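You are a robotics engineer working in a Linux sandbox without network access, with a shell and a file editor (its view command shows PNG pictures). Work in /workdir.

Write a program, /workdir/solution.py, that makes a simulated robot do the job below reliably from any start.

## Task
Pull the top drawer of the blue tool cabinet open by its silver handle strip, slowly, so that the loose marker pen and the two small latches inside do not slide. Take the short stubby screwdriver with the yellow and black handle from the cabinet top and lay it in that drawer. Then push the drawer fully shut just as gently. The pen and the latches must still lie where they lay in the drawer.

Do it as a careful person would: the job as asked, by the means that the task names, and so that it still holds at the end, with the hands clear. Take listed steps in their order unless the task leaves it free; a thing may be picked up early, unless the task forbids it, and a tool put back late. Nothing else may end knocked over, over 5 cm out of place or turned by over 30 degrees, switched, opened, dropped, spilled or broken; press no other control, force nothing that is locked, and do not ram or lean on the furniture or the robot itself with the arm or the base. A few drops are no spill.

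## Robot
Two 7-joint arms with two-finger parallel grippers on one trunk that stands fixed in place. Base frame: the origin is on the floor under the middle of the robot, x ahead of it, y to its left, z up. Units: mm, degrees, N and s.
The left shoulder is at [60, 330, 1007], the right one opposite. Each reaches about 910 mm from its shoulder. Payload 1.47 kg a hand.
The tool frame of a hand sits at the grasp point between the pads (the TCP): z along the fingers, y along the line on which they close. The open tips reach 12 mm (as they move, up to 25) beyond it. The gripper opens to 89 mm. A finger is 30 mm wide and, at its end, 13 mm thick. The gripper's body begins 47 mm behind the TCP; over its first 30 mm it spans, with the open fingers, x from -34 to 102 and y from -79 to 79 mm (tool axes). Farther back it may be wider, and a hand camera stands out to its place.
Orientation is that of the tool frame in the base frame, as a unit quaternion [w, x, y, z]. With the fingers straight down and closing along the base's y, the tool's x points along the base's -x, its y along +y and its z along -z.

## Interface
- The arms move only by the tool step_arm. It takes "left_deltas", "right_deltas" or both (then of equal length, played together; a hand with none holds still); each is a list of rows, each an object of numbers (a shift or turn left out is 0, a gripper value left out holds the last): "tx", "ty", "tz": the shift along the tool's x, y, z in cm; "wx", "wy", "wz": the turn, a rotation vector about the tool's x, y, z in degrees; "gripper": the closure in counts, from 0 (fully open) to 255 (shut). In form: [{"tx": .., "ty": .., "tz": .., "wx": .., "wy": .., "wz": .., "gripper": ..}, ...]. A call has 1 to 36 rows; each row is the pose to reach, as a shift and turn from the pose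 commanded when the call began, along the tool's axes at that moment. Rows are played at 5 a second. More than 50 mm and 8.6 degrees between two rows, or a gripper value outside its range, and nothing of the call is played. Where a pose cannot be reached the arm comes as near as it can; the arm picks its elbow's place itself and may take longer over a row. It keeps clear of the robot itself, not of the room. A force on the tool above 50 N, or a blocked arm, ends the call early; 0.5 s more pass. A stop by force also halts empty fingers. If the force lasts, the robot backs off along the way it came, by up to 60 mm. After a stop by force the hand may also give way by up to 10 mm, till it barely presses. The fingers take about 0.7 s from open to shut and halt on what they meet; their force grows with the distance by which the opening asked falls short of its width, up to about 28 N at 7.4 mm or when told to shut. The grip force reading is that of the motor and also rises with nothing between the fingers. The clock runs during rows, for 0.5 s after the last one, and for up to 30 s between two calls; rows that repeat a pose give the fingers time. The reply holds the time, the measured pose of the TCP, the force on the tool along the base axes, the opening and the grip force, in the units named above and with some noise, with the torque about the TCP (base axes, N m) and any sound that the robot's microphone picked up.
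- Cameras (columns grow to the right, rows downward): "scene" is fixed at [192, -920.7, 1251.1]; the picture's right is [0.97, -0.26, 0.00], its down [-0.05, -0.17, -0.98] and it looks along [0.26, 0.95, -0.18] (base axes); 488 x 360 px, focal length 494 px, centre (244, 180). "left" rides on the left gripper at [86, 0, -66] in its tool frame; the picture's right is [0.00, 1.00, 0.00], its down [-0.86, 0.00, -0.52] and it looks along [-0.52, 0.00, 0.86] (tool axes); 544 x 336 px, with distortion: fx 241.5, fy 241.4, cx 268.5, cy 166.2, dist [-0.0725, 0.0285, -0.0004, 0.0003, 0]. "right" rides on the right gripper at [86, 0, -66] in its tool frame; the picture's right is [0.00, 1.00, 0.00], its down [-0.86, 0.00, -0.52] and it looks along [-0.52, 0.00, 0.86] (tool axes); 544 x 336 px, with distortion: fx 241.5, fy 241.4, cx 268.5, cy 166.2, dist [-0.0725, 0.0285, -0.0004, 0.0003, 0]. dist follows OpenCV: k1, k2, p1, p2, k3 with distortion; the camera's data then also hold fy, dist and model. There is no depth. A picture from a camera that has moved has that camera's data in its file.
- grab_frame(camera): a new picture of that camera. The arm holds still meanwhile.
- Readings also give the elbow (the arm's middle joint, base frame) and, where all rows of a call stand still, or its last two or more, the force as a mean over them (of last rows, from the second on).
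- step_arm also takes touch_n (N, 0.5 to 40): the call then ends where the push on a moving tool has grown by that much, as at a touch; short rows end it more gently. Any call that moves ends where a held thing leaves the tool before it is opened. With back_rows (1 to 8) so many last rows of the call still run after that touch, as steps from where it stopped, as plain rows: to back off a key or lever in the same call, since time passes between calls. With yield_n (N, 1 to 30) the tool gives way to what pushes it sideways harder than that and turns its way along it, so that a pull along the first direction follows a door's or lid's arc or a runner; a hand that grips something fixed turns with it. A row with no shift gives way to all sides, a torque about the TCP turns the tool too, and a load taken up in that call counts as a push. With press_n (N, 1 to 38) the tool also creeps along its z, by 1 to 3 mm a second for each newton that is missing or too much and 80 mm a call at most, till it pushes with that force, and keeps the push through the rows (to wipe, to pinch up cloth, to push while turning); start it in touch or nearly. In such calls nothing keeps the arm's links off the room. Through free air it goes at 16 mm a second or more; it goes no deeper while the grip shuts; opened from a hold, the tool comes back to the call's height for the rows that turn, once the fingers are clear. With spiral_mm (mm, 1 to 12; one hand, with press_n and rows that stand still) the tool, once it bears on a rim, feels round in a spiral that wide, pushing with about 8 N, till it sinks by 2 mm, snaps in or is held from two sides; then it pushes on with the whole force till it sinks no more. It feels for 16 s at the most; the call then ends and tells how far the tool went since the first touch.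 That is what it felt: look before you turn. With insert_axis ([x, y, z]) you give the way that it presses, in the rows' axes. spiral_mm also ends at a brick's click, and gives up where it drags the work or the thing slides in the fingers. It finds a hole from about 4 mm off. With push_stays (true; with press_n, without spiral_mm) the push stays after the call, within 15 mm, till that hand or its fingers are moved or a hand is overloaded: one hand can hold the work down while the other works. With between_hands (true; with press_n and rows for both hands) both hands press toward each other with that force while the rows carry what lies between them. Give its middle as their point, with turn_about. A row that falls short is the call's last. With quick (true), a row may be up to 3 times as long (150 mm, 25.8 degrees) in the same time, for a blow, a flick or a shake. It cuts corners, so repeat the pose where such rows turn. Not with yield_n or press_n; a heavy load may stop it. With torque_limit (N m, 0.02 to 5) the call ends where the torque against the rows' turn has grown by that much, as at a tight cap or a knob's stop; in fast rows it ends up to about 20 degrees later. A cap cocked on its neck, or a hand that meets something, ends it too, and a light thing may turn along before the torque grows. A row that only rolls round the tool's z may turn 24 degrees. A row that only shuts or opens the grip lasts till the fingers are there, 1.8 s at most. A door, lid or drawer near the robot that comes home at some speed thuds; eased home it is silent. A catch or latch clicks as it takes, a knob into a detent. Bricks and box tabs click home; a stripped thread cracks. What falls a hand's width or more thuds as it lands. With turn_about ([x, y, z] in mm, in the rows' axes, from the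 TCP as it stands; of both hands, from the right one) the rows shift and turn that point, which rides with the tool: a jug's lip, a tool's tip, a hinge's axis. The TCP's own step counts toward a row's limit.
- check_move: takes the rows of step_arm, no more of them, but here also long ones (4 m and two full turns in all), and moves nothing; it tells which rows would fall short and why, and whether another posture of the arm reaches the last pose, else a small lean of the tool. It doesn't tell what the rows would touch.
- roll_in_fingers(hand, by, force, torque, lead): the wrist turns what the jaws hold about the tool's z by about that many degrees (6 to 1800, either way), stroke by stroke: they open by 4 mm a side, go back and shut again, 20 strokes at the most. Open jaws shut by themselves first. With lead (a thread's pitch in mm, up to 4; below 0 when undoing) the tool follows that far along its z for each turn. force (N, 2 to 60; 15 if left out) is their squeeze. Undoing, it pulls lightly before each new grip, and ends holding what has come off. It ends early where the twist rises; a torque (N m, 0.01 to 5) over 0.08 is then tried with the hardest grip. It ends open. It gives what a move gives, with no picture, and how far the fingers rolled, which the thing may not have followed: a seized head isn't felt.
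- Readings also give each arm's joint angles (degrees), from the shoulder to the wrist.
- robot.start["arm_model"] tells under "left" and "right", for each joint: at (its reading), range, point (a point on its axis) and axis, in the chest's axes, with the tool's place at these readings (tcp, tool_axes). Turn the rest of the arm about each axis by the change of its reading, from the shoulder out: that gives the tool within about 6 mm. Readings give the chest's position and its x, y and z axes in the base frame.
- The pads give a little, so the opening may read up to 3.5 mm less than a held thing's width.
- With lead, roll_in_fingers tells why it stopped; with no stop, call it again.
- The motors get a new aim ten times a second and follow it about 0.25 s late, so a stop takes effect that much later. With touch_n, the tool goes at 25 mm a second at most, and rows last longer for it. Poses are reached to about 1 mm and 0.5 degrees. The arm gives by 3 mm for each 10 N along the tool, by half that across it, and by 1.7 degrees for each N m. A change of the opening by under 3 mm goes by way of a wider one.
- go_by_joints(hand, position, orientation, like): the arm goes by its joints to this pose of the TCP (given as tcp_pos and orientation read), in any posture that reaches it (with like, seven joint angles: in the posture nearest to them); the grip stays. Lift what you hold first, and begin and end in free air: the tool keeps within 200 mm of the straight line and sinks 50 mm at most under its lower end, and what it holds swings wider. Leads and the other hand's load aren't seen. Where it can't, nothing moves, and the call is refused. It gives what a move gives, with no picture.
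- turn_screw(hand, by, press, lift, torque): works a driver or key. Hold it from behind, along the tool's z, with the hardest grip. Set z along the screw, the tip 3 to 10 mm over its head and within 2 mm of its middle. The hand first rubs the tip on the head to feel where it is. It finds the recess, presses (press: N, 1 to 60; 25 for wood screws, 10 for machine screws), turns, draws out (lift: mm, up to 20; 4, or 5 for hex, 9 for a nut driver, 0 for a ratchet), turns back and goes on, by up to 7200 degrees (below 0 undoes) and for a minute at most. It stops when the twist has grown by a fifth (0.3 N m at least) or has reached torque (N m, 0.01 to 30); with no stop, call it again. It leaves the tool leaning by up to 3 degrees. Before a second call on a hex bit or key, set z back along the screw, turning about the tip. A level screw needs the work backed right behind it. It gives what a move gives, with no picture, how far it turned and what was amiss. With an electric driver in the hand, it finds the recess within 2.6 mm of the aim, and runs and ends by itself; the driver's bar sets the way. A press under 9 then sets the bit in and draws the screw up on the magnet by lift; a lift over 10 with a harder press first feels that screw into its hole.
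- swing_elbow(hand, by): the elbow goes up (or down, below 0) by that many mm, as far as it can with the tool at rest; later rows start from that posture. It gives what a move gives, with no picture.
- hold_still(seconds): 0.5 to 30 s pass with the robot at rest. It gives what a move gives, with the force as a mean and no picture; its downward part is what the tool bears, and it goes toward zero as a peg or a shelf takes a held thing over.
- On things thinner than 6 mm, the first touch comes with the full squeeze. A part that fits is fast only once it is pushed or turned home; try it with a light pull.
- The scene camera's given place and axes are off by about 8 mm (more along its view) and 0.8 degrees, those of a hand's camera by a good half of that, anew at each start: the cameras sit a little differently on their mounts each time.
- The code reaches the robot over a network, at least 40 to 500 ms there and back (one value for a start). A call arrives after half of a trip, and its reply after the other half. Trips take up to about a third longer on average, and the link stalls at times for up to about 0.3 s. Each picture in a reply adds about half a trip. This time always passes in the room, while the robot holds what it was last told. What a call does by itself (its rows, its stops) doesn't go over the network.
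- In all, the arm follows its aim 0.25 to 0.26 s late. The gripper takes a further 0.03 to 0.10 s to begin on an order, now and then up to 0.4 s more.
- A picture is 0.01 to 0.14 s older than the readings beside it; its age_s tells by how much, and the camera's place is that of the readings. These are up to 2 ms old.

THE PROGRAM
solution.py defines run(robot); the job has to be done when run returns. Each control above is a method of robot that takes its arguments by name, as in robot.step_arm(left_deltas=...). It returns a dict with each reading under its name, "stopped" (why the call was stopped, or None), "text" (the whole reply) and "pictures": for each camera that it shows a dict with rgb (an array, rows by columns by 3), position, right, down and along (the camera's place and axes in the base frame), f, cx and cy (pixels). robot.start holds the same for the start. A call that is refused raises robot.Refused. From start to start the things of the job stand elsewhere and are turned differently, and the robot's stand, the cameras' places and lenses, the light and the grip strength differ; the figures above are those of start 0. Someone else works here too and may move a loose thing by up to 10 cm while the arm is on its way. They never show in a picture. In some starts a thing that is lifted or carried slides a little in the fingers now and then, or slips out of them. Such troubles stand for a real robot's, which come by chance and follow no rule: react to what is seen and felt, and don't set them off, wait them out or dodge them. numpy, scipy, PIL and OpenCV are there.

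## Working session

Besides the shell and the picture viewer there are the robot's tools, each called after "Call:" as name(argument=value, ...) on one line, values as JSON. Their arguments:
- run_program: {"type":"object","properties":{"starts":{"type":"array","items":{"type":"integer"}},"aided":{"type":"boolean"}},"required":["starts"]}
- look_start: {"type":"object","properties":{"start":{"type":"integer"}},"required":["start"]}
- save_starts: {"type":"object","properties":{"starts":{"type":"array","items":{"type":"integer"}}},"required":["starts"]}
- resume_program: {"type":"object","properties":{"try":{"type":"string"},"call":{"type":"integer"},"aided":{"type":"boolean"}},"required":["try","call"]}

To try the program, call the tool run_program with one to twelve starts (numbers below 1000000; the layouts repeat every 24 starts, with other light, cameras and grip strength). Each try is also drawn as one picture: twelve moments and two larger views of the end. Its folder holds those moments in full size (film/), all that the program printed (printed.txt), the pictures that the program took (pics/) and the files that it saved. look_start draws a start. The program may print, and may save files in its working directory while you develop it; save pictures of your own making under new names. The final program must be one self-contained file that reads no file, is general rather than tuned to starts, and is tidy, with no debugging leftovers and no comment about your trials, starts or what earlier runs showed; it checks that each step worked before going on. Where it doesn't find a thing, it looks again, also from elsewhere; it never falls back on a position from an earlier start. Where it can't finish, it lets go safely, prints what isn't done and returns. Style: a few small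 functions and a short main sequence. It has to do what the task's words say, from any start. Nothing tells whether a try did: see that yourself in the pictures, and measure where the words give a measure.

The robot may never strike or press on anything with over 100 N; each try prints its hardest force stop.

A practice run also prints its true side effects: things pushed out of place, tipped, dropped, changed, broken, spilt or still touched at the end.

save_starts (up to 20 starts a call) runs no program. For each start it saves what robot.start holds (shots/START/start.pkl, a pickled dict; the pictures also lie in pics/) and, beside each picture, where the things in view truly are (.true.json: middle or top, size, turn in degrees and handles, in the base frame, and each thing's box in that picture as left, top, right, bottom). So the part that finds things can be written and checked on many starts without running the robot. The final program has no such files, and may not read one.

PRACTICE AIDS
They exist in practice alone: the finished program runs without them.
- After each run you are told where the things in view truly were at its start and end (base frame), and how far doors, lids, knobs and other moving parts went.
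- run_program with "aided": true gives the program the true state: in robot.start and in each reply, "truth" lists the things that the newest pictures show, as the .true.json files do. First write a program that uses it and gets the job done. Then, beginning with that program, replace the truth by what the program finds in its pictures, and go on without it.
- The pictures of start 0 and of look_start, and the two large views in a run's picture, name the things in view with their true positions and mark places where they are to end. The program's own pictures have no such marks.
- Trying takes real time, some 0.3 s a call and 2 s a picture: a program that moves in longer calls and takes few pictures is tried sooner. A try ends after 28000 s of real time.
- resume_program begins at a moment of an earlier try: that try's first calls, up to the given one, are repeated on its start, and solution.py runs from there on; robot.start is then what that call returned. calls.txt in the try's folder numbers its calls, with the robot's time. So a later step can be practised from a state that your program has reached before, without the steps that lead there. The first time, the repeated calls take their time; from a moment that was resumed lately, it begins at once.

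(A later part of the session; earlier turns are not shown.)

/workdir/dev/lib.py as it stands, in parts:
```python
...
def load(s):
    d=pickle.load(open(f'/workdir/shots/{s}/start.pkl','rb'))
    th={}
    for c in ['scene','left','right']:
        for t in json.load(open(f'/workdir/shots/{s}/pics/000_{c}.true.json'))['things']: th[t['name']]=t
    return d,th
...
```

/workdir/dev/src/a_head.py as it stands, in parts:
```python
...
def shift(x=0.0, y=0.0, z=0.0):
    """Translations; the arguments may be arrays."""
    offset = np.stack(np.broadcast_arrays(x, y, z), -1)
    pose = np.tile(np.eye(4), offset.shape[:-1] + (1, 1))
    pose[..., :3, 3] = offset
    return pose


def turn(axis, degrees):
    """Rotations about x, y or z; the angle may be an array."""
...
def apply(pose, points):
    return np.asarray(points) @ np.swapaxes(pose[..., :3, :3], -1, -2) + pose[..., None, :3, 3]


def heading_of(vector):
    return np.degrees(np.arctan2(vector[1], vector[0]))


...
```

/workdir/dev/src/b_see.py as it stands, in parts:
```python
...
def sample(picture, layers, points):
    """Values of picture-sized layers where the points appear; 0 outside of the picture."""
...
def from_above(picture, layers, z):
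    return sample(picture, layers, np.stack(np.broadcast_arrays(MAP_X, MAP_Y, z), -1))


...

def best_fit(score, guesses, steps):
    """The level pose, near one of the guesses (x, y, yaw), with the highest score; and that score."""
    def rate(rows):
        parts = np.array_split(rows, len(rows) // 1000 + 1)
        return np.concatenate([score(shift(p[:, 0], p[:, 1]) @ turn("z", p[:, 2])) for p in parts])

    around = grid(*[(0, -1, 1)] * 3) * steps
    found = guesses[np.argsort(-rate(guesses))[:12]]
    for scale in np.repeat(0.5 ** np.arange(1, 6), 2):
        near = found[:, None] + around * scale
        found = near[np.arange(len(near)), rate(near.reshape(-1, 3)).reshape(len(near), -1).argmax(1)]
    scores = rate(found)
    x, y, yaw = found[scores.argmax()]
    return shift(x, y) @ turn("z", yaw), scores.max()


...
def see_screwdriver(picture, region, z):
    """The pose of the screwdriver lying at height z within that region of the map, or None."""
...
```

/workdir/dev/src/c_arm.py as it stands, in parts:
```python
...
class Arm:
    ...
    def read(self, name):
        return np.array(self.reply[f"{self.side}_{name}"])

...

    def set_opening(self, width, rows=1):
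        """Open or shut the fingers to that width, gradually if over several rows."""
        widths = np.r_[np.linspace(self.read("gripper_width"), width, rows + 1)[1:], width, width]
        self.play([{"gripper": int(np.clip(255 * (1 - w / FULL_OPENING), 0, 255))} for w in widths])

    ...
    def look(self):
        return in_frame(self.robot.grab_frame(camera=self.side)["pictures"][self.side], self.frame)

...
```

Call:
run_program(starts=[0,2,3,5,8,12,14,23], aided=true)

```text
start 0: the program ran to its end; ended at 75 s after 22 calls; force stops 0; side effects: none; picture: runs/012_start0/film.png
truly, at the start (base frame, mm): top tool cabinet drawer middle [704.0, 210.0, 872.0], slid to 0.0 (shut 0.0, open 375.0); stubby screwdriver middle [681.0, 159.0, 976.0], turned -58.0 degrees
truly, at the end (base frame, mm): top tool cabinet drawer middle [535.0, 40.0, 872.0], slid to 239.2 (shut 0.0, open 375.0); stubby screwdriver middle [681.0, 159.0, 976.0], turned -58.0 degrees; top tool cabinet drawer inside top [599.0, 104.0, 852.0], turned -45.0 degrees; marker pen middle [467.0, 277.0, 861.0], turned -126.0 degrees; hex key middle [779.0, 93.0, 962.0], turned -39.0 degrees
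truly, parts that move: top tool cabinet drawer slides from 0 (shut) to 375 (open) mm: 0 at the start, 0 to 239.2 on the way, 239.2 at the end; second tool cabinet drawer slides from 0 (shut) to 375 (open) mm: 0 at the start, 0 to 0 on the way, 0 at the end; third tool cabinet drawer slides from 0 (shut) to 375 (open) mm: 0 at the start, 0 to 0 on the way, 0 at the end; fourth tool cabinet drawer slides from 0 (shut) to 375 (open) mm: 0 at the start, 0 to 0 on the way, 0 at the end
Stopped: the left hand did not get through: None.
Not done: open the drawer; lay the screwdriver in it; shut the drawer.

start 2: the program ran to its end; ended at 258 s after 96 calls; force stops 0; side effects: none; picture: runs/012_start2/film.png
truly, at the start (base frame, mm): top tool cabinet drawer middle [696.0, -50.0, 872.0], slid to 0.0 (shut 0.0, open 375.0); stubby screwdriver middle [693.0, -300.0, 976.0], turned 79.0 degrees; hex key middle [667.0, -191.0, 962.0], turned -84.0 degrees
truly, at the end (base frame, mm): top tool cabinet drawer middle [696.0, -50.0, 872.0], slid to -0.0 (shut 0.0, open 375.0); stubby screwdriver middle [726.0, 48.0, 868.0], turned 52.0 degrees; latch middle [673.0, -95.0, 859.0], turned -23.0 degrees; latch middle [625.0, -215.0, 859.0], turned -25.0 degrees
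truly, parts that move: top tool cabinet drawer slides from 0 (shut) to 375 (open) mm: 0 at the start, 0 to 238 on the way, -0 at the end; second tool cabinet drawer slides from 0 (shut) to 375 (open) mm: 0 at the start, 0 to 0 on the way, 0 at the end; third tool cabinet drawer slides from 0 (shut) to 375 (open) mm: 0 at the start, 0 to 0 on the way, 0 at the end; fourth tool cabinet drawer slides from 0 (shut) to 375 (open) mm: 0 at the start, 0 to 0 on the way, 0 at the end
The screwdriver slipped out of the fingers.
Done.

start 3: the program ran to its end; ended at 240 s after 74 calls; force stops 0; side effects: none; picture: runs/012_start3/film.png
truly, at the start (base frame, mm): top tool cabinet drawer middle [696.0, -50.0, 872.0], slid to 0.0 (shut 0.0, open 375.0); stubby screwdriver middle [688.0, -37.0, 976.0], turned 142.0 degrees; hex key middle [667.0, -265.0, 962.0], turned -84.0 degrees
truly, at the end (base frame, mm): top tool cabinet drawer middle [696.0, -50.0, 872.0], slid to 0.0 (shut 0.0, open 375.0); stubby screwdriver middle [714.0, 92.0, 869.0], turned 119.0 degrees; latch middle [671.0, -144.0, 859.0], turned -120.0 degrees; latch middle [792.0, -230.0, 859.0], turned 73.0 degrees; marker pen middle [826.0, 1.0, 861.0], turned -137.0 degrees
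truly, parts that move: top tool cabinet drawer slides from 0 (shut) to 375 (open) mm: 0 at the start, 0 to 237.2 on the way, 0 at the end; second tool cabinet drawer slides from 0 (shut) to 375 (open) mm: 0 at the start, 0 to 0 on the way, 0 at the end; third tool cabinet drawer slides from 0 (shut) to 375 (open) mm: 0 at the start, 0 to 0 on the way, 0 at the end; fourth tool cabinet drawer slides from 0 (shut) to 375 (open) mm: 0 at the start, 0 to 0 on the way, 0 at the end
Done.

start 5: the program ran to its end; ended at 217 s after 74 calls; force stops 0; side effects: none; picture: runs/012_start5/film.png
truly, at the start (base frame, mm): top tool cabinet drawer middle [746.0, 50.0, 872.0], slid to 0.0 (shut 0.0, open 375.0); stubby screwdriver middle [845.0, -39.0, 976.0], turned -74.0 degrees
truly, at the end (base frame, mm): top tool cabinet drawer middle [746.0, 50.0, 872.0], slid to 0.0 (shut 0.0, open 375.0); stubby screwdriver middle [737.0, 66.0, 869.0], turned -103.0 degrees; latch middle [680.0, -107.0, 859.0], turned 97.0 degrees; latch middle [827.0, -162.0, 859.0], turned 84.0 degrees
truly, parts that move: top tool cabinet drawer slides from 0 (shut) to 375 (open) mm: 0 at the start, 0 to 240.8 on the way, 0 at the end; second tool cabinet drawer slides from 0 (shut) to 375 (open) mm: 0 at the start, 0 to 0 on the way, 0 at the end; third tool cabinet drawer slides from 0 (shut) to 375 (open) mm: 0 at the start, 0 to 0 on the way, 0 at the end; fourth tool cabinet drawer slides from 0 (shut) to 375 (open) mm: 0 at the start, 0 to 0 on the way, 0 at the end
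Done.

start 8: the program ran to its end; ended at 290 s after 98 calls; force stops 0; side effects: none; picture: runs/012_start8/film.png
truly, at the start (base frame, mm): top tool cabinet drawer middle [646.0, -50.0, 872.0], slid to 0.0 (shut 0.0, open 375.0); stubby screwdriver middle [764.0, 2.0, 976.0], turned -73.0 degrees; hex key middle [705.0, -110.0, 962.0], turned -84.0 degrees
truly, at the end (base frame, mm): top tool cabinet drawer middle [646.0, -50.0, 872.0], slid to 0.0 (shut 0.0, open 375.0); stubby screwdriver middle [659.0, 173.0, 862.0], turned 77.0 degrees; latch middle [591.0, -165.0, 859.0], turned -98.0 degrees; latch middle [658.0, -316.0, 859.0], turned -144.0 degrees; marker pen middle [713.0, 38.0, 861.0], turned -101.0 degrees
truly, parts that move: top tool cabinet drawer slides from 0 (shut) to 375 (open) mm: 0 at the start, 0 to 237.9 on the way, 0 at the end; second tool cabinet drawer slides from 0 (shut) to 375 (open) mm: 0 at the start, 0 to 0 on the way, 0 at the end; third tool cabinet drawer slides from 0 (shut) to 375 (open) mm: 0 at the start, 0 to 0 on the way, 0 at the end; fourth tool cabinet drawer slides from 0 (shut) to 375 (open) mm: 0 at the start, 0 to 0 on the way, 0 at the end
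The screwdriver slipped out of the fingers.
The screwdriver slipped out of the fingers.
The screwdriver slipped out of the fingers.
Done.

start 12: the program ran to its end; ended at 218 s after 74 calls; force stops 0; side effects: none; picture: runs/012_start12/film.png
truly, at the start (base frame, mm): top tool cabinet drawer middle [646.0, 50.0, 872.0], slid to 0.0 (shut 0.0, open 375.0); stubby screwdriver middle [831.0, -16.0, 976.0], turned -122.0 degrees; hex key middle [617.0, -190.0, 962.0], turned -84.0 degrees
truly, at the end (base frame, mm): top tool cabinet drawer middle [646.0, 50.0, 872.0], slid to -0.0 (shut 0.0, open 375.0); stubby screwdriver middle [672.0, 66.0, 869.0], turned -123.0 degrees
truly, parts that move: top tool cabinet drawer slides from 0 (shut) to 375 (open) mm: 0 at the start, 0 to 238.3 on the way, -0 at the end; second tool cabinet drawer slides from 0 (shut) to 375 (open) mm: 0 at the start, 0 to 0 on the way, 0 at the end; third tool cabinet drawer slides from 0 (shut) to 375 (open) mm: 0 at the start, 0 to 0 on the way, 0 at the end; fourth tool cabinet drawer slides from 0 (shut) to 375 (open) mm: 0 at the start, 0 to 0 on the way, 0 at the end
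Done.

start 14: the program ran to its end; ended at 120 s after 51 calls; force stops 0; side effects: none; picture: runs/012_start14/film.png
truly, at the start (base frame, mm): top tool cabinet drawer middle [646.0, -100.0, 872.0], slid to 0.0 (shut 0.0, open 375.0); stubby screwdriver middle [636.0, -94.0, 976.0], turned -102.0 degrees; hex key middle [584.0, -160.0, 962.0], turned -84.0 degrees; flat screwdriver middle [715.0, -63.0, 975.0], turned -86.0 degrees
truly, at the end (base frame, mm): top tool cabinet drawer middle [408.0, -100.0, 872.0], slid to 237.7 (shut 0.0, open 375.0); stubby screwdriver middle [636.0, -94.0, 976.0], turned -102.0 degrees; top tool cabinet drawer inside top [498.0, -100.0, 852.0], turned -90.0 degrees; latch middle [329.0, -304.0, 859.0], turned -139.0 degrees; latch middle [423.0, -351.0, 859.0], turned -14.0 degrees; marker pen middle [480.0, 56.0, 861.0], turned -73.0 degrees
truly, parts that move: top tool cabinet drawer slides from 0 (shut) to 375 (open) mm: 0 at the start, 0 to 237.7 on the way, 237.7 at the end; second tool cabinet drawer slides from 0 (shut) to 375 (open) mm: 0 at the start, 0 to 0 on the way, 0 at the end; third tool cabinet drawer slides from 0 (shut) to 375 (open) mm: 0 at the start, 0 to 0 on the way, 0 at the end; fourth tool cabinet drawer slides from 0 (shut) to 375 (open) mm: 0 at the start, 0 to 0 on the way, 0 at the end
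Stopped: the screwdriver was not found.
Not done: lay the screwdriver in it; shut the drawer.

start 23: the program ran to its end; ended at 330 s after 114 calls; force stops 0; side effects: none; picture: runs/012_start23/film.png
truly, at the start (base frame, mm): top tool cabinet drawer middle [646.0, -50.0, 872.0], slid to 0.0 (shut 0.0, open 375.0); stubby screwdriver middle [738.0, 44.0, 976.0], turned 83.0 degrees; hex key middle [617.0, -226.0, 962.0], turned -84.0 degrees
truly, at the end (base frame, mm): top tool cabinet drawer middle [646.0, -50.0, 872.0], slid to -0.0 (shut 0.0, open 375.0); stubby screwdriver middle [690.0, -3.0, 869.0], turned 51.0 degrees
truly, parts that move: top tool cabinet drawer slides from 0 (shut) to 375 (open) mm: 0 at the start, 0 to 238.6 on the way, -0 at the end; second tool cabinet drawer slides from 0 (shut) to 375 (open) mm: 0 at the start, 0 to 0 on the way, 0 at the end; third tool cabinet drawer slides from 0 (shut) to 375 (open) mm: 0 at the start, 0 to 0 on the way, 0 at the end; fourth tool cabinet drawer slides from 0 (shut) to 375 (open) mm: 0 at the start, 0 to 0 on the way, 0 at the end
Done.
```

```bash
cd /workdir; cat > dev/lg.py <<'E'
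import sys,re
# compact view of a log: lg.py run from to
run=sys.argv[1]; a,b=(int(sys.argv[2]),int(sys.argv[3])) if len(sys.argv)>2 else (0,999)
n=0; last=None
for l in open(f'/workdir/runs/{run}/log.txt'):
    l=l.rstrip(); m=re.match(r'(\d+) ',l)
    if m: n=int(m[1])
    if not a<=n<=b or 'arr(470' in l or 'see_panel True' in l or 'grab_frame' in l: continue
    if l.strip().startswith('truth'):
        t=[x for x in eval(l.strip()[6:]) if x[0]=='screwdriver']
        if t!=last: print('   truth',t)
        last=t; continue
    if 'best_fit' in l: print('   q',re.search(r'>, ([\d.]+)',l)[1][:4],end=''); continue
    if 'set_opening' in l and '-v' not in sys.argv and 'STOP' not in l and 'heard' not in l:
        print('  ',n,'w',re.search(r' w ([\d.-]+)',l)[1],end=';'); continue
    l=re.sub(r'stow_screwdriver/|open_drawer/|shut_drawer/|\bg/| [\d.]+s$|z\[  0.   0. 100.\]|stopped in row |\((left|right) hand\): ','',l).replace('the force on the tool changed by as much as was asked','touch')
    print(re.sub(r' +',' ',l)[:250])
E
python3 dev/lg.py 012_start0 14 30; echo; python3 dev/lg.py 012_start14 20 60
```

```text
14 t56.9 slide_drawer/line l [470.7, -30.6, 915.9] F [3.1, 3.9, -3.6] w 23.5 q [64, 48, 6, 89, -76, 110, 50]
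15 t63.9 slide_drawer/line l [421.7, -79.6, 916.0] F [0.8, 5.5, -1.2] w 23.5 q [70, 53, 7, 79, -73, 116, 47]
   16 w 29.0;   17 w 51.9;18 t69.7 leave_strip/travel/line l [403.7, -99.5, 918.0] F [0.1, 0.6, 0.0] w 51.9 q [72, 55, 8, 74, -73, 118, 46] left hand out of reach, approached as far as the arm can: row 4 (row 4: the arm would meet the other arm; short by 9.0 mm and 0.0 degree
19 t70.6 rise/travel/line l [403.4, -100.9, 917.9] F [-1.0, -0.2, -0.3] w 51.9 q [72, 56, 8, 74, -73, 118, 46] left hand out of reach, approached as far as the arm can: row 1 (row 1: the arm would meet the other arm; short by 10.0 mm and 0.0 degrees)
   20 w 29.4;   21 w 52.4;22 t74.8 leave_strip/travel/line l [403.4, -100.8, 917.9] F [-0.5, 0.3, -0.6] w 52.4 q [72, 56, 8, 74, -73, 118, 46] left hand out of reach, approached as far as the arm can: row 1 (row 1: the arm would meet the other arm; short by 4.0 mm and 0.0 deg

   20 w 88.7; > frame [ 515.3 -110.1] -0.19
 > open_drawer 239.3013372298617
21 t75.6 look_in_drawer/look_at/swing l [307.5, -109.2, 1125.5] F [-0.4, -0.4, 0.3] w 88.7 q [68, -6, 8, 108, -42, 72, 88]
   truth [('screwdriver', [636.0, -94.0, 976.0], -102.0)]
 > see_screwdriver None
23 t77.7 look_on_top/look_at/swing l [566.8, -110.0, 1252.2] F [0.4, 0.2, -0.6] w 88.7 q [52, 21, -1, 59, -37, 71, 55]
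   q 0.88 > see_screwdriver <[130.5 41.2 960. ] x[-21. -98. 0.] >
25 t80.7 nearest/alone/park/swing l [279.8, 420.1, 1266.2] F [-0.7, 0.5, -0.1] w 88.7 q [-22, -31, 0, 93, 0, 118, -2]
26 t82.8 look_on_top/look_at/swing r [609.5, -84.3, 1129.1] F [1.2, -0.7, 0.1] w 89.1 q [14, 1, 10, 101, -1, 46, 0]
   q 0.80 > see_screwdriver <[120.9 40.8 960. ] x[-20. -98. 0.] >
 > plan_transfer (right, [ 16. 14.2 -1.2 78.8 16.8 75.3 -55.9], <[119.3 36.6 993.8] x[35. 87. 34.] z[ 13. 32. -94.]>, 68, <[-96. -35.6 885.8] x[56. 75. 34.] z[ 20. 27. -94.]>)
28 t88.8 pick/swing r [618.0, -116.2, 1119.9] F [-0.3, 0.3, 0.3] w 89.1 q [12, 14, 4, 79, 15, 75, -55]
29 t90.3 pick/travel/line r [627.3, -93.5, 1049.6] F [0.0, 0.1, -0.7] w 89.1 q [17, 16, 0, 87, 17, 64, -56]
   q 0.35 > see_screwdriver None
 > displacement None
   31 w 89.1; > pick False
32 t93.8 rise/travel/line r [627.4, -93.5, 1119.3] F [-0.3, -0.5, -0.2] w 89.1 q [16, 18, 0, 74, 16, 76, -53]
33 t95.8 look_on_top/look_at/swing r [600.2, -86.2, 1128.7] F [-0.4, 0.6, 0.6] w 89.1 q [25, -1, -1, 103, 0, 46, 0]
 > see_screwdriver None
35 t97.6 look_on_top/look_at/swing r [645.8, -110.9, 1259.2] F [-0.2, -0.3, -0.2] w 89.1 q [27, 15, -3, 60, -12, 76, 25]
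   q 0.85 > see_screwdriver <[121.6 43.2 960. ] x[-19. -98. 0.] >
37 t99.8 look_on_top/look_at/swing r [601.3, -84.0, 1129.2] F [-1.3, -1.1, 0.5] w 89.1 q [24, 0, 0, 103, 0, 46, 0]
 > see_screwdriver None
39 t102.3 nearest/alone/park/swing r [279.5, -420.7, 1267.4] F [0.2, 0.1, 0.5] w 89.1 q [-22, -31, 0, 93, 0, 118, -2]
40 t104.9 look_on_top/look_at/swing l [620.5, 71.1, 1256.1] F [-0.3, -1.0, -0.8] w 88.7 q [28, 9, 4, 72, -20, 68, 34]
   q 0.82 > see_screwdriver <[130.7 39. 960. ] x[-20. -98. 0.] >
42 t108.0 nearest/alone/park/swing l [280.9, 419.6, 1267.4] F [-0.7, 0.5, 0.0] w 88.7 q [-21, -31, 0, 93, 0, 118, -2]
43 t110.2 look_on_top/look_at/swing r [610.3, -87.1, 1129.4] F [-0.6, 0.4, 0.9] w 89.1 q [14, 1, 10, 101, -1, 46, 0]
 > see_screwdriver None
45 t111.7 look_on_top/look_at/swing r [645.3, -291.7, 1258.0] F [-0.6, -0.1, -1.0] w 89.1 q [5, 3, 0, 77, -2, 69, 5]
   q 0.84 > see_screwdriver <[121.7 46. 960. ] x[-20. -98. 0.] >
47 t113.7 look_on_top/look_at/swing r [601.1, -80.4, 1129.5] F [0.7, -0.4, 0.2] w 89.1 q [15, 0, 10, 103, 0, 46, 0]
 > see_screwdriver None
49 t116.6 look_in_drawer/look_at/swing r [191.8, -109.4, 1125.0] F [-0.1, 0.4, -0.5] w 89.1 q [84, -53, 19, 149, -46, 90, 98]
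 > see_screwdriver None
51 t119.7 run/let_go/park/swing r [279.5, -420.2, 1267.0] F [0.2, -0.2, -0.8] w 89.1 q [-23, -31, 0, 93, 0, 118, -2]
```

```bash
cd /workdir; python3 dev/lg.py 012_start8 22 76
```

```text
   truth [('screwdriver', [764.0, 2.0, 976.0], -73.0)]
 > see_screwdriver None
23 t86.1 look_on_top/look_at/swing l [594.3, -52.8, 1253.4] F [0.8, 0.2, 0.6] w 88.5 q [44, 19, 0, 61, -30, 71, 47]
   q 0.87 > see_screwdriver <[246.6 75.8 960. ] x[ 26. -97. 0.] >
25 t89.5 look_on_top/look_at/swing l [726.4, 38.5, 1129.6] F [-0.7, -0.8, -0.2] w 88.5 q [23, 29, 0, 63, 0, 57, 0]
   q 0.86 > see_screwdriver <[244.9 71.8 960. ] x[ 31. -95. 0.] >
 > plan_transfer (left, [ 6.1 32.5 -0.1 59.1 37.8 73.8 -72.4], <[242.3 79.8 994.1] x[ 23. -73. 64.] z[ 20. -61. -77.]>, 58, <[-97.3 -25. 886.1] x[ 42. -64. 64.] z[ 35. -54. -77.]>)
27 t96.0 pick/swing l [725.6, 126.8, 1120.2] F [-0.6, 0.5, 0.1] w 88.5 q [4, 32, 3, 60, 36, 73, -72]
28 t98.1 pick/travel/line l [746.8, 63.9, 1039.2] F [-0.2, 0.1, -0.2] w 88.5 q [11, 39, 2, 61, 38, 63, -73]
   q 0.81 > see_screwdriver <[239.6 70. 960. ] x[ 30. -95. 0.] >
 > displacement <[-5.3 -1.8 0. ] x[100. 0. 0.] >
   30 w 58.4;31 t102.8 pick/travel/line l [741.9, 51.6, 1029.1] F [-0.3, -0.1, -0.7] w 58.4 q [12, 39, 2, 64, 37, 60, -73]
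32 t107.4 pick/line l [752.9, 24.1, 993.1] F [-0.3, 0.4, 0.1] w 58.4 q [14, 44, 3, 60, 37, 57, -72]
   q 0.86 > see_screwdriver <[239.9 71.6 960. ] x[ 28. -96. 0.] >
 > displacement <[0.3 1.6 0. ] x[100. 0. 0.] >
   34 w 34.7; > pick True
35 t115.0 lay/line l [754.1, 25.5, 1039.8] F [-0.2, 0.6, -1.2] w 0.0 q [14, 45, 3, 53, 35, 63, -68] STOP 6 the held thing left the tool; the commanded pose is now the
36 t117.1 rise/travel/line l [735.1, 88.0, 1119.4] F [0.6, -0.5, 0.3] w 0.0 q [8, 37, 3, 52, 34, 73, -67]
   37 w 88.8;38 t123.4 look_in_drawer/look_at/swing l [307.3, -52.7, 1125.4] F [0.6, 0.5, 0.4] w 88.8 q [66, -17, 8, 119, -40, 70, 85]
   truth [('screwdriver', [772.0, 8.0, 976.0], -66.0)]
 > see_screwdriver None
40 t126.9 look_on_top/look_at/swing l [724.8, 34.5, 1129.0] F [0.3, 0.4, 0.2] w 88.8 q [23, 30, 1, 62, -1, 57, 0]
   q 0.86 > see_screwdriver <[250.9 76.9 960. ] x[ 41. -91. 0.] >
 > plan_transfer (left, [ 7.3 26.2 -0.7 69.2 37.4 66.6 -69.2], <[245.5 89.1 994.1] x[ 31. -70. 64.] z[ 26. -59. -77.]>, 50, <[-106.2 194.7 886.1] x[ 8. 76. 64.] z[ 7. 64. -77.]>)
42 t132.3 pick/swing l [718.6, 132.6, 1120.5] F [0.1, -0.8, -0.3] w 88.8 q [6, 26, 2, 69, 36, 66, -69]
43 t134.4 pick/travel/line l [743.9, 69.9, 1040.1] F [0.5, 0.3, -0.3] w 88.8 q [11, 35, 4, 69, 36, 56, -69]
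   q 0.80 > see_screwdriver <[246.4 74.9 960. ] x[ 41. -91. 0.] >
 > displacement <[-4.5 -2. 0. ] x[100. 0. 0.] >
   45 w 49.8;46 t139.3 pick/travel/line l [745.6, 60.6, 1027.6] F [-0.3, 0.1, 0.6] w 49.8 q [11, 36, 4, 70, 36, 54, -69]
47 t143.7 pick/line l [756.1, 33.9, 994.2] F [0.1, 0.7, -0.2] w 49.8 q [13, 41, 4, 67, 36, 51, -68]
   q 0.82 > see_screwdriver <[245.5 76.1 960. ] x[ 41. -91. 0.] >
 > displacement <[-0.9 1.2 0. ] x[100. 0. 0.] >
   49 w 35.6; > pick True
50 t150.8 lay/line l [757.9, 32.0, 1039.8] F [0.1, 0.4, 0.0] w 0.1 q [14, 41, 4, 60, 33, 56, -63] STOP 6 the held thing left the tool; the commanded pose is now the
51 t152.9 rise/travel/line l [733.0, 92.4, 1117.3] F [-0.6, -0.3, -1.0] w 0.1 q [8, 31, 4, 62, 33, 65, -64]
   52 w 88.7;53 t159.1 look_in_drawer/look_at/swing l [307.7, -52.8, 1125.4] F [-0.6, 0.5, 0.1] w 88.7 q [66, -17, 7, 119, -40, 70, 85]
   truth [('screwdriver', [777.0, 6.0, 976.0], -60.0)]
 > see_screwdriver None
55 t162.7 look_on_top/look_at/swing l [730.8, 39.4, 1129.4] F [0.5, -0.1, 0.7] w 88.7 q [22, 30, 2, 61, -1, 57, 0]
   q 0.86 > see_screwdriver <[252.8 73.5 960. ] x[ 51. -86. 0.] >
 > plan_transfer (left, [ 10.4 21.4 -0.9 77.1 35.6 58.6 -62.7], <[248.5 80.7 994.1] x[ 39. -66. 64.] z[ 33. -55. -77.]>, 50, <[-104.7 199.6 886.1] x[-1. 77. 64.] z[ -1. 64. -77.]>)
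57 t169.1 pick/swing l [710.3, 118.2, 1120.3] F [-0.2, -0.4, 0.1] w 88.7 q [8, 21, 2, 77, 34, 58, -62]
58 t171.2 pick/travel/line l [745.2, 61.2, 1038.6] F [-0.3, -0.1, -0.2] w 88.7 q [12, 32, 4, 74, 34, 48, -62]
   q 0.80 > see_screwdriver <[249.3 71.5 960. ] x[ 51. -86. 0.] >
 > displacement <[-3.4 -2. 0. ] x[100. 0. 0.] >
   60 w 49.7;61 t176.7 pick/travel/line l [744.6, 50.0, 1028.6] F [-0.4, 0.3, -0.1] w 49.7 q [13, 33, 5, 74, 34, 47, -62]
62 t181.2 pick/line l [761.3, 25.4, 995.4] F [0.0, -0.8, -0.8] w 49.7 q [15, 40, 5, 69, 33, 45, -60]
   q 0.88 > see_screwdriver <[248.4 72.8 960. ] x[ 49. -87. 0.] >
 > displacement <[-0.9 1.2 0. ] x[100. 0. 0.] >
   64 w 35.3; > pick True
65 t187.9 lay/line l [760.4, 26.0, 1038.8] F [-0.1, -0.2, -1.0] w 35.3 q [16, 39, 2, 64, 33, 51, -57]
66 t195.4 lay/line l [587.8, 146.5, 1040.2] F [0.0, 0.1, 0.3] w 34.7 q [67, 47, -61, 65, 0, 98, 103]
67 t198.9 lay/line l [414.7, 146.8, 1039.3] F [0.4, 0.2, 0.3] w 0.0 q [116, 20, -82, 104, -14, 95, 123] STOP 13 the held thing left the tool; the commanded pose is now the heard: thud
68 t200.8 rise/travel/line l [413.9, 144.8, 1121.0] F [-0.1, -1.1, 0.0] w 0.0 q [114, 20, -83, 91, -15, 107, 117]
   69 w 88.7;70 t205.8 look_in_drawer/look_at/swing l [308.2, -52.8, 1125.7] F [0.6, 0.8, -0.2] w 88.7 q [68, -17, 6, 119, -40, 70, 85]
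   truth [('screwdriver', [421.0, 173.0, 862.0], 77.0)]
   q 0.76 > see_screwdriver <[-97. 202.6 852. ] x[26. 97. 0.] >
 > same_contents True
72 t209.5 grip_strip/swing l [202.8, -82.9, 1120.3] F [0.0, -0.2, 0.8] w 88.7 q [76, -33, 17, 153, -103, 56, 39]
73 t213.0 grip_strip/travel/line l [203.9, -83.0, 916.3] F [0.9, 0.6, -0.7] w 88.7 q [73, 6, 27, 157, -115, 85, 73]
   74 w 0.2;75 t218.0 grip_strip/line l [214.5, -81.9, 916.1] F [-0.7, 0.5, 0.5] w 0.2 q [72, 6, 26, 157, -117, 85, 74] STOP 10 touch; the
76 t220.0 grip_strip/travel/line l [209.5, -83.8, 916.1] F [0.0, -0.8, 0.1] w 0.2 q [73, 6, 26, 157, -116, 85, 73]
```

```bash
cd /workdir/dev; cat > mont.py <<'E'
import sys,glob,cv2,numpy as np
fs=sys.argv[2:]; n=int(sys.argv[1])
ims=[cv2.imread(f) for f in fs]
for im,f in zip(ims,fs): cv2.putText(im,f.split('runs/')[-1].replace('/pics',''),(4,14),0,0.45,(0,255,0),1)
while len(ims)%n: ims.append(0*ims[0])
cv2.imwrite('/workdir/pics/mont.png',np.vstack([np.hstack(ims[i:i+n]) for i in range(0,len(ims),n)]))
E
ls ../runs/012_start14/pics/*.png ../runs/012_start8/pics/*.png | tr '\n' ' ' | sed 's#../runs/##g'; python3 mont.py 3 $(ls ../runs/012_start14/pics/*.png | sed -n '6,8p')  $(ls ../runs/012_start8/pics/*.png | sed -n '4p;6,8p') $(ls ../runs/012_start8/pics/*.png | tail -2)
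```

```text
012_start14/pics/000_left.png 012_start14/pics/000_right.png 012_start14/pics/000_scene.png 012_start14/pics/033_left.png 012_start14/pics/035_left.png 012_start14/pics/039_right.png 012_start14/pics/043_right.png 012_start14/pics/048_right.png 012_start14/pics/050_right.png 012_start14/pics/052_right.png 012_start14/pics/056_left.png 012_start14/pics/060_right.png 012_start14/pics/062_right.png 012_start14/pics/064_right.png 012_start14/pics/067_right.png 012_start8/pics/000_left.png 012_start8/pics/000_right.png 012_start8/pics/000_scene.png 012_start8/pics/033_left.png 012_start8/pics/036_left.png 012_start8/pics/038_left.png 012_start8/pics/042_left.png 012_start8/pics/047_left.png 012_start8/pics/055_left.png 012_start8/pics/058_left.png 012_start8/pics/062_left.png 012_start8/pics/067_left.png 012_start8/pics/074_left.png 012_start8/pics/077_left.png 012_start8/pics/080_left.png 012_start8/pics/086_left.png 012_start8/pics/095_left.png 
```

View /workdir/pics/mont.png

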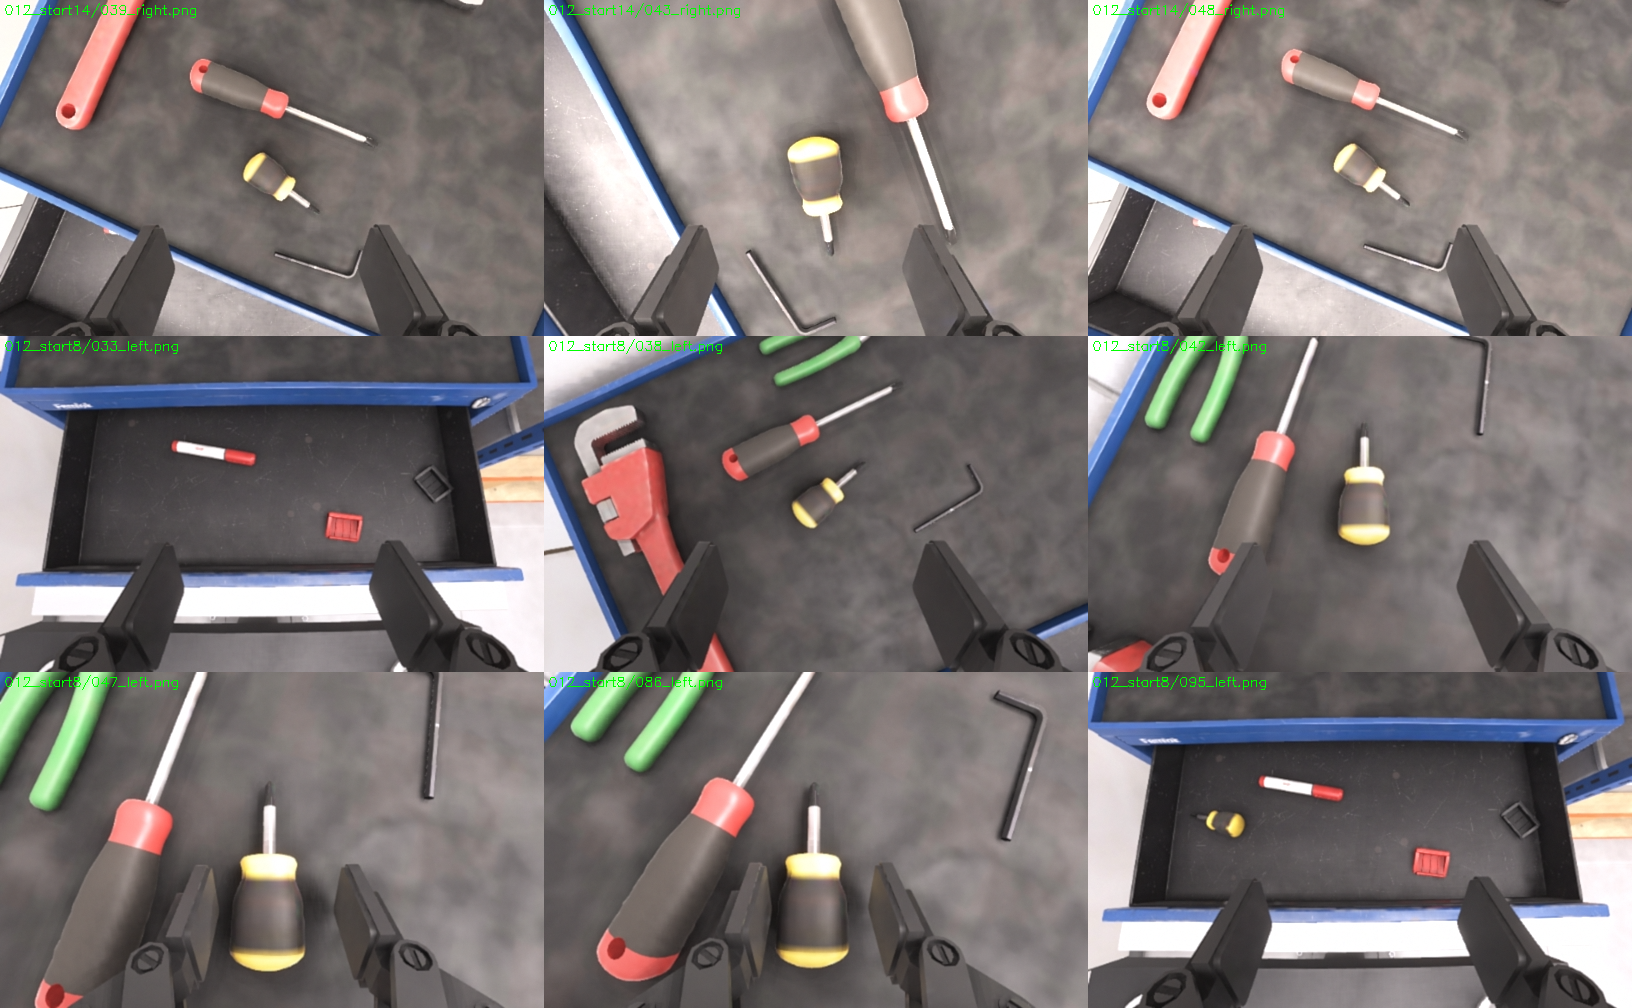

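```bash
cd /workdir/dev; cat > t3.py <<'E'
import sys,gzip,pickle,glob,re,os
exec(''.join(open(f'/workdir/dev/src/{n}.py').read() for n in('a_head','b_see')))
np.set_printoptions(precision=0,suppress=True,linewidth=190)
_bf=best_fit; Q=[0]
def best_fit(*a):
    r=_bf(*a); Q[0]=r[1]; return r
def cases(pat):
    for d in sorted(glob.glob('/workdir/runs/'+pat)):
        if not os.path.exists(d+'/log.txt'): continue
        fs=sorted(glob.glob(d+'/call_*_see_screwdriver.pkl.gz'),key=lambda f:int(re.search(r'call_(\d+)',f)[1])); i=0; t=None
        for l in open(d+'/log.txt'):
            if 'grab_frame' in l: t=None
            if l.strip().startswith('truth'): t=next((x for x in eval(l.strip()[6:]) if x[0]=='screwdriver'),None)
            if '> see_screwdriver' in l and i<len(fs):
                _,a,r=pickle.load(gzip.open(fs[i])); yield fs[i],a,r,t; i+=1
def truth_pose(p,t):
    cam=shift(*p['position']); cam[:3,:3]=np.transpose([p['right'],p['down'],p['along']])
    return np.linalg.inv(cam@p['view'])@shift(*t[1])@turn('z',t[2])@shift(-22)
if __name__=='__main__':
  last=None; E=[]
  for pat in sys.argv[1:]:
    for f,a,r,t in cases(pat):
        p,region,z=a[:3]; Q[0]=0; r=see_screwdriver(*a); run=f.split('/')[3]
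        if run!=last: print('\n'+run,end=': '); last=run
        tag=re.search(r'call_(\d+)',f)[1]
        if t is None:
            if r is not None or Q[0]>0: print(f'{tag}?{Q[0]:.2f}',end=' ')
            continue
        T=truth_pose(p,t); there=abs(T[2,3]-z-16)<20
        if not there:
            if Q[0]>0: print(f'{tag}FALSE{Q[0]:.2f}',end=' ')
        elif r is None: print(f'{tag}MISS{Q[0]:.2f}',end=' ')
        else:
            e=np.linalg.inv(T)@r; E.append([e[0,3],e[1,3],heading_of(e[:3,0]),Q[0]])
            if Q[0]<0.75 or np.hypot(*e[:2,3])>9 or abs(E[-1][2])>7: print(f'{tag}[{e[0,3]:.0f},{e[1,3]:.0f},{E[-1][2]:.0f},q{Q[0]:.2f}]',end=' ')
  E=np.array(E); print('\nmean',E.mean(0).round(2).tolist(),'sd',E.std(0).round(2).tolist(),len(E))
E
python3 t3.py '01[12]*'; python3 - <<'E'
import sys; sys.argv=['x']
exec(open('/workdir/dev/t3.py').read().split("if __name__")[0])
for f,a,r,t in cases('01[12]*'):
    if t is None: continue
    p,region,z=a; T=truth_pose(p,t)
    if abs(T[2,3]-z-16)>20: continue
    seen=from_above(p,p['rgb'],z)[region]; g=np.median(seen[seen.min(1)>0],0)
    if r is None: r=T@shift(z=-16)
    pts=apply(r,[[(-19,0,30),(-19,8,28),(-19,-8,28),(22,0,28),(0,0,33),(42,0,17)]])
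    v=sample(p,p['rgb'],pts)[0]
    if '14' in f.split('/')[3][4:] or np.random.rand()<0.15: print(f.split('/')[3],g,'yellow',v[:4].ravel(),'dark',v[4],'steel',v[5])
E
```

```text
011_start1: 
011_start4: 04[-3,10,-2,q0.90] 09[1,1,1,q0.65] 
012_start12: 
012_start14: 06MISS0.35 07MISS0.00 09MISS0.00 11MISS0.00 13MISS0.00 
012_start2: 02[-13,-8,1,q0.86] 07[-5,5,-7,q0.73] 09MISS0.00 
012_start23: 07MISS0.42 11MISS0.00 15MISS0.37 19MISS0.00 
012_start3: 06[2,5,-3,q0.56] 07[-2,3,1,q0.66] 
012_start5: 
012_start8: 
mean [0.03, 0.4, 0.17, 0.84] sd [3.47, 3.21, 2.14, 0.06] 66
011_start1 [79. 77. 75.] yellow [255. 253. 134. 255. 244. 122. 252. 244. 139. 255. 255. 151.] dark [92. 85. 82.] steel [200. 194. 189.]
011_start1 [82. 80. 77.] yellow [252. 241. 128. 255. 249. 150. 249. 232. 110. 244. 229. 147.] dark [72. 68. 64.] steel [239. 232. 209.]
011_start1 [72. 72. 72.] yellow [255. 253. 156. 255. 247. 147. 248. 241. 147. 255. 248. 135.] dark [85. 79. 77.] steel [121. 119. 117.]
012_start14 [60. 59. 59.] yellow [216. 191.  97. 199. 174.  96. 212. 190. 104. 231. 208. 105.] dark [75. 71. 69.] steel [163. 160. 160.]
012_start14 [111. 104. 100.] yellow [255. 250. 152. 254. 232. 123. 255. 247. 151. 255. 255. 214.] dark [133. 119. 115.] steel [254. 251. 245.]
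012_start14 [153. 143. 138.] yellow [255. 255. 201. 254. 252. 137. 255. 255. 175. 255. 255. 233.] dark [141. 124. 117.] steel [253. 241. 233.]
012_start14 [142. 133. 128.] yellow [255. 255. 229. 255. 253. 194. 255. 255. 231. 255. 255. 246.] dark [152. 135. 129.] steel [120. 112. 105.]
012_start14 [97. 91. 87.] yellow [255. 248. 144. 252. 233. 133. 250. 242. 157. 255. 254. 198.] dark [134. 121. 116.] steel [248. 238. 231.]
012_start14 [140. 131. 126.] yellow [255. 255. 221. 255. 250. 189. 254. 254. 232. 255. 255. 245.] dark [151. 135. 131.] steel [125. 115. 110.]
012_start14 [72. 70. 70.] yellow [235. 209.  94. 208. 176.  77. 222. 196.  83. 254. 241. 140.] dark [97. 91. 89.] steel [199. 194. 193.]
012_start14 [154. 144. 138.] yellow [255. 255. 247. 255. 255. 198. 255. 255. 251. 254. 255. 255.] dark [168. 151. 145.] steel [138. 130. 123.]
012_start14 [105.  98.  95.] yellow [255. 254. 207. 255. 249. 175. 255. 252. 196. 255. 254. 203.] dark [135. 121. 116.] steel [249. 236. 230.]
012_start14 [150. 141. 135.] yellow [255. 255. 236. 255. 254. 186. 255. 255. 247. 254. 254. 254.] dark [164. 147. 141.] steel [124. 116. 109.]
012_start2 [100. 101.  98.] yellow [245. 244. 202. 245. 246. 222. 245. 243. 181. 245. 243. 177.] dark [100.  97.  93.] steel [224. 224. 221.]
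012_start2 [93. 94. 91.] yellow [130. 117.  77.  87.  82.  74.  91.  84.  58. 237. 229. 135.] dark [73. 71. 68.] steel [231. 231. 230.]
012_start23 [102. 103. 100.] yellow [239. 237. 167. 237. 235. 162. 233. 225. 115. 242. 244. 231.] dark [125. 122. 117.] steel [220. 223. 219.]
012_start23 [143. 144. 140.] yellow [255. 255. 186. 255. 253. 182. 243. 229. 120. 255. 255. 255.] dark [151. 150. 145.] steel [255. 255. 255.]
012_start23 [80. 81. 82.] yellow [255. 255. 201. 254. 254. 165. 254. 254. 160. 255. 255. 186.] dark [108. 104. 100.] steel [144. 142. 142.]
012_start3 [58. 59. 58.] yellow [215. 198. 103. 202. 183.  97. 189. 172.  92. 232. 222. 120.] dark [82. 80. 77.] steel [138. 139. 138.]
012_start5 [80. 80. 80.] yellow [204. 189.  86. 165. 140.  64. 194. 175.  72. 218. 218. 177.] dark [88. 85. 83.] steel [186. 183. 182.]
012_start5 [65. 65. 67.] yellow [224. 211. 114. 210. 197. 110. 221. 210. 120. 227. 224. 146.] dark [90. 87. 87.] steel [195. 195. 198.]
012_start8 [123. 116. 114.] yellow [255. 255. 193. 255. 247. 153. 255. 254. 169. 255. 255. 254.] dark [140. 126. 123.] steel [247. 238. 239.]
```

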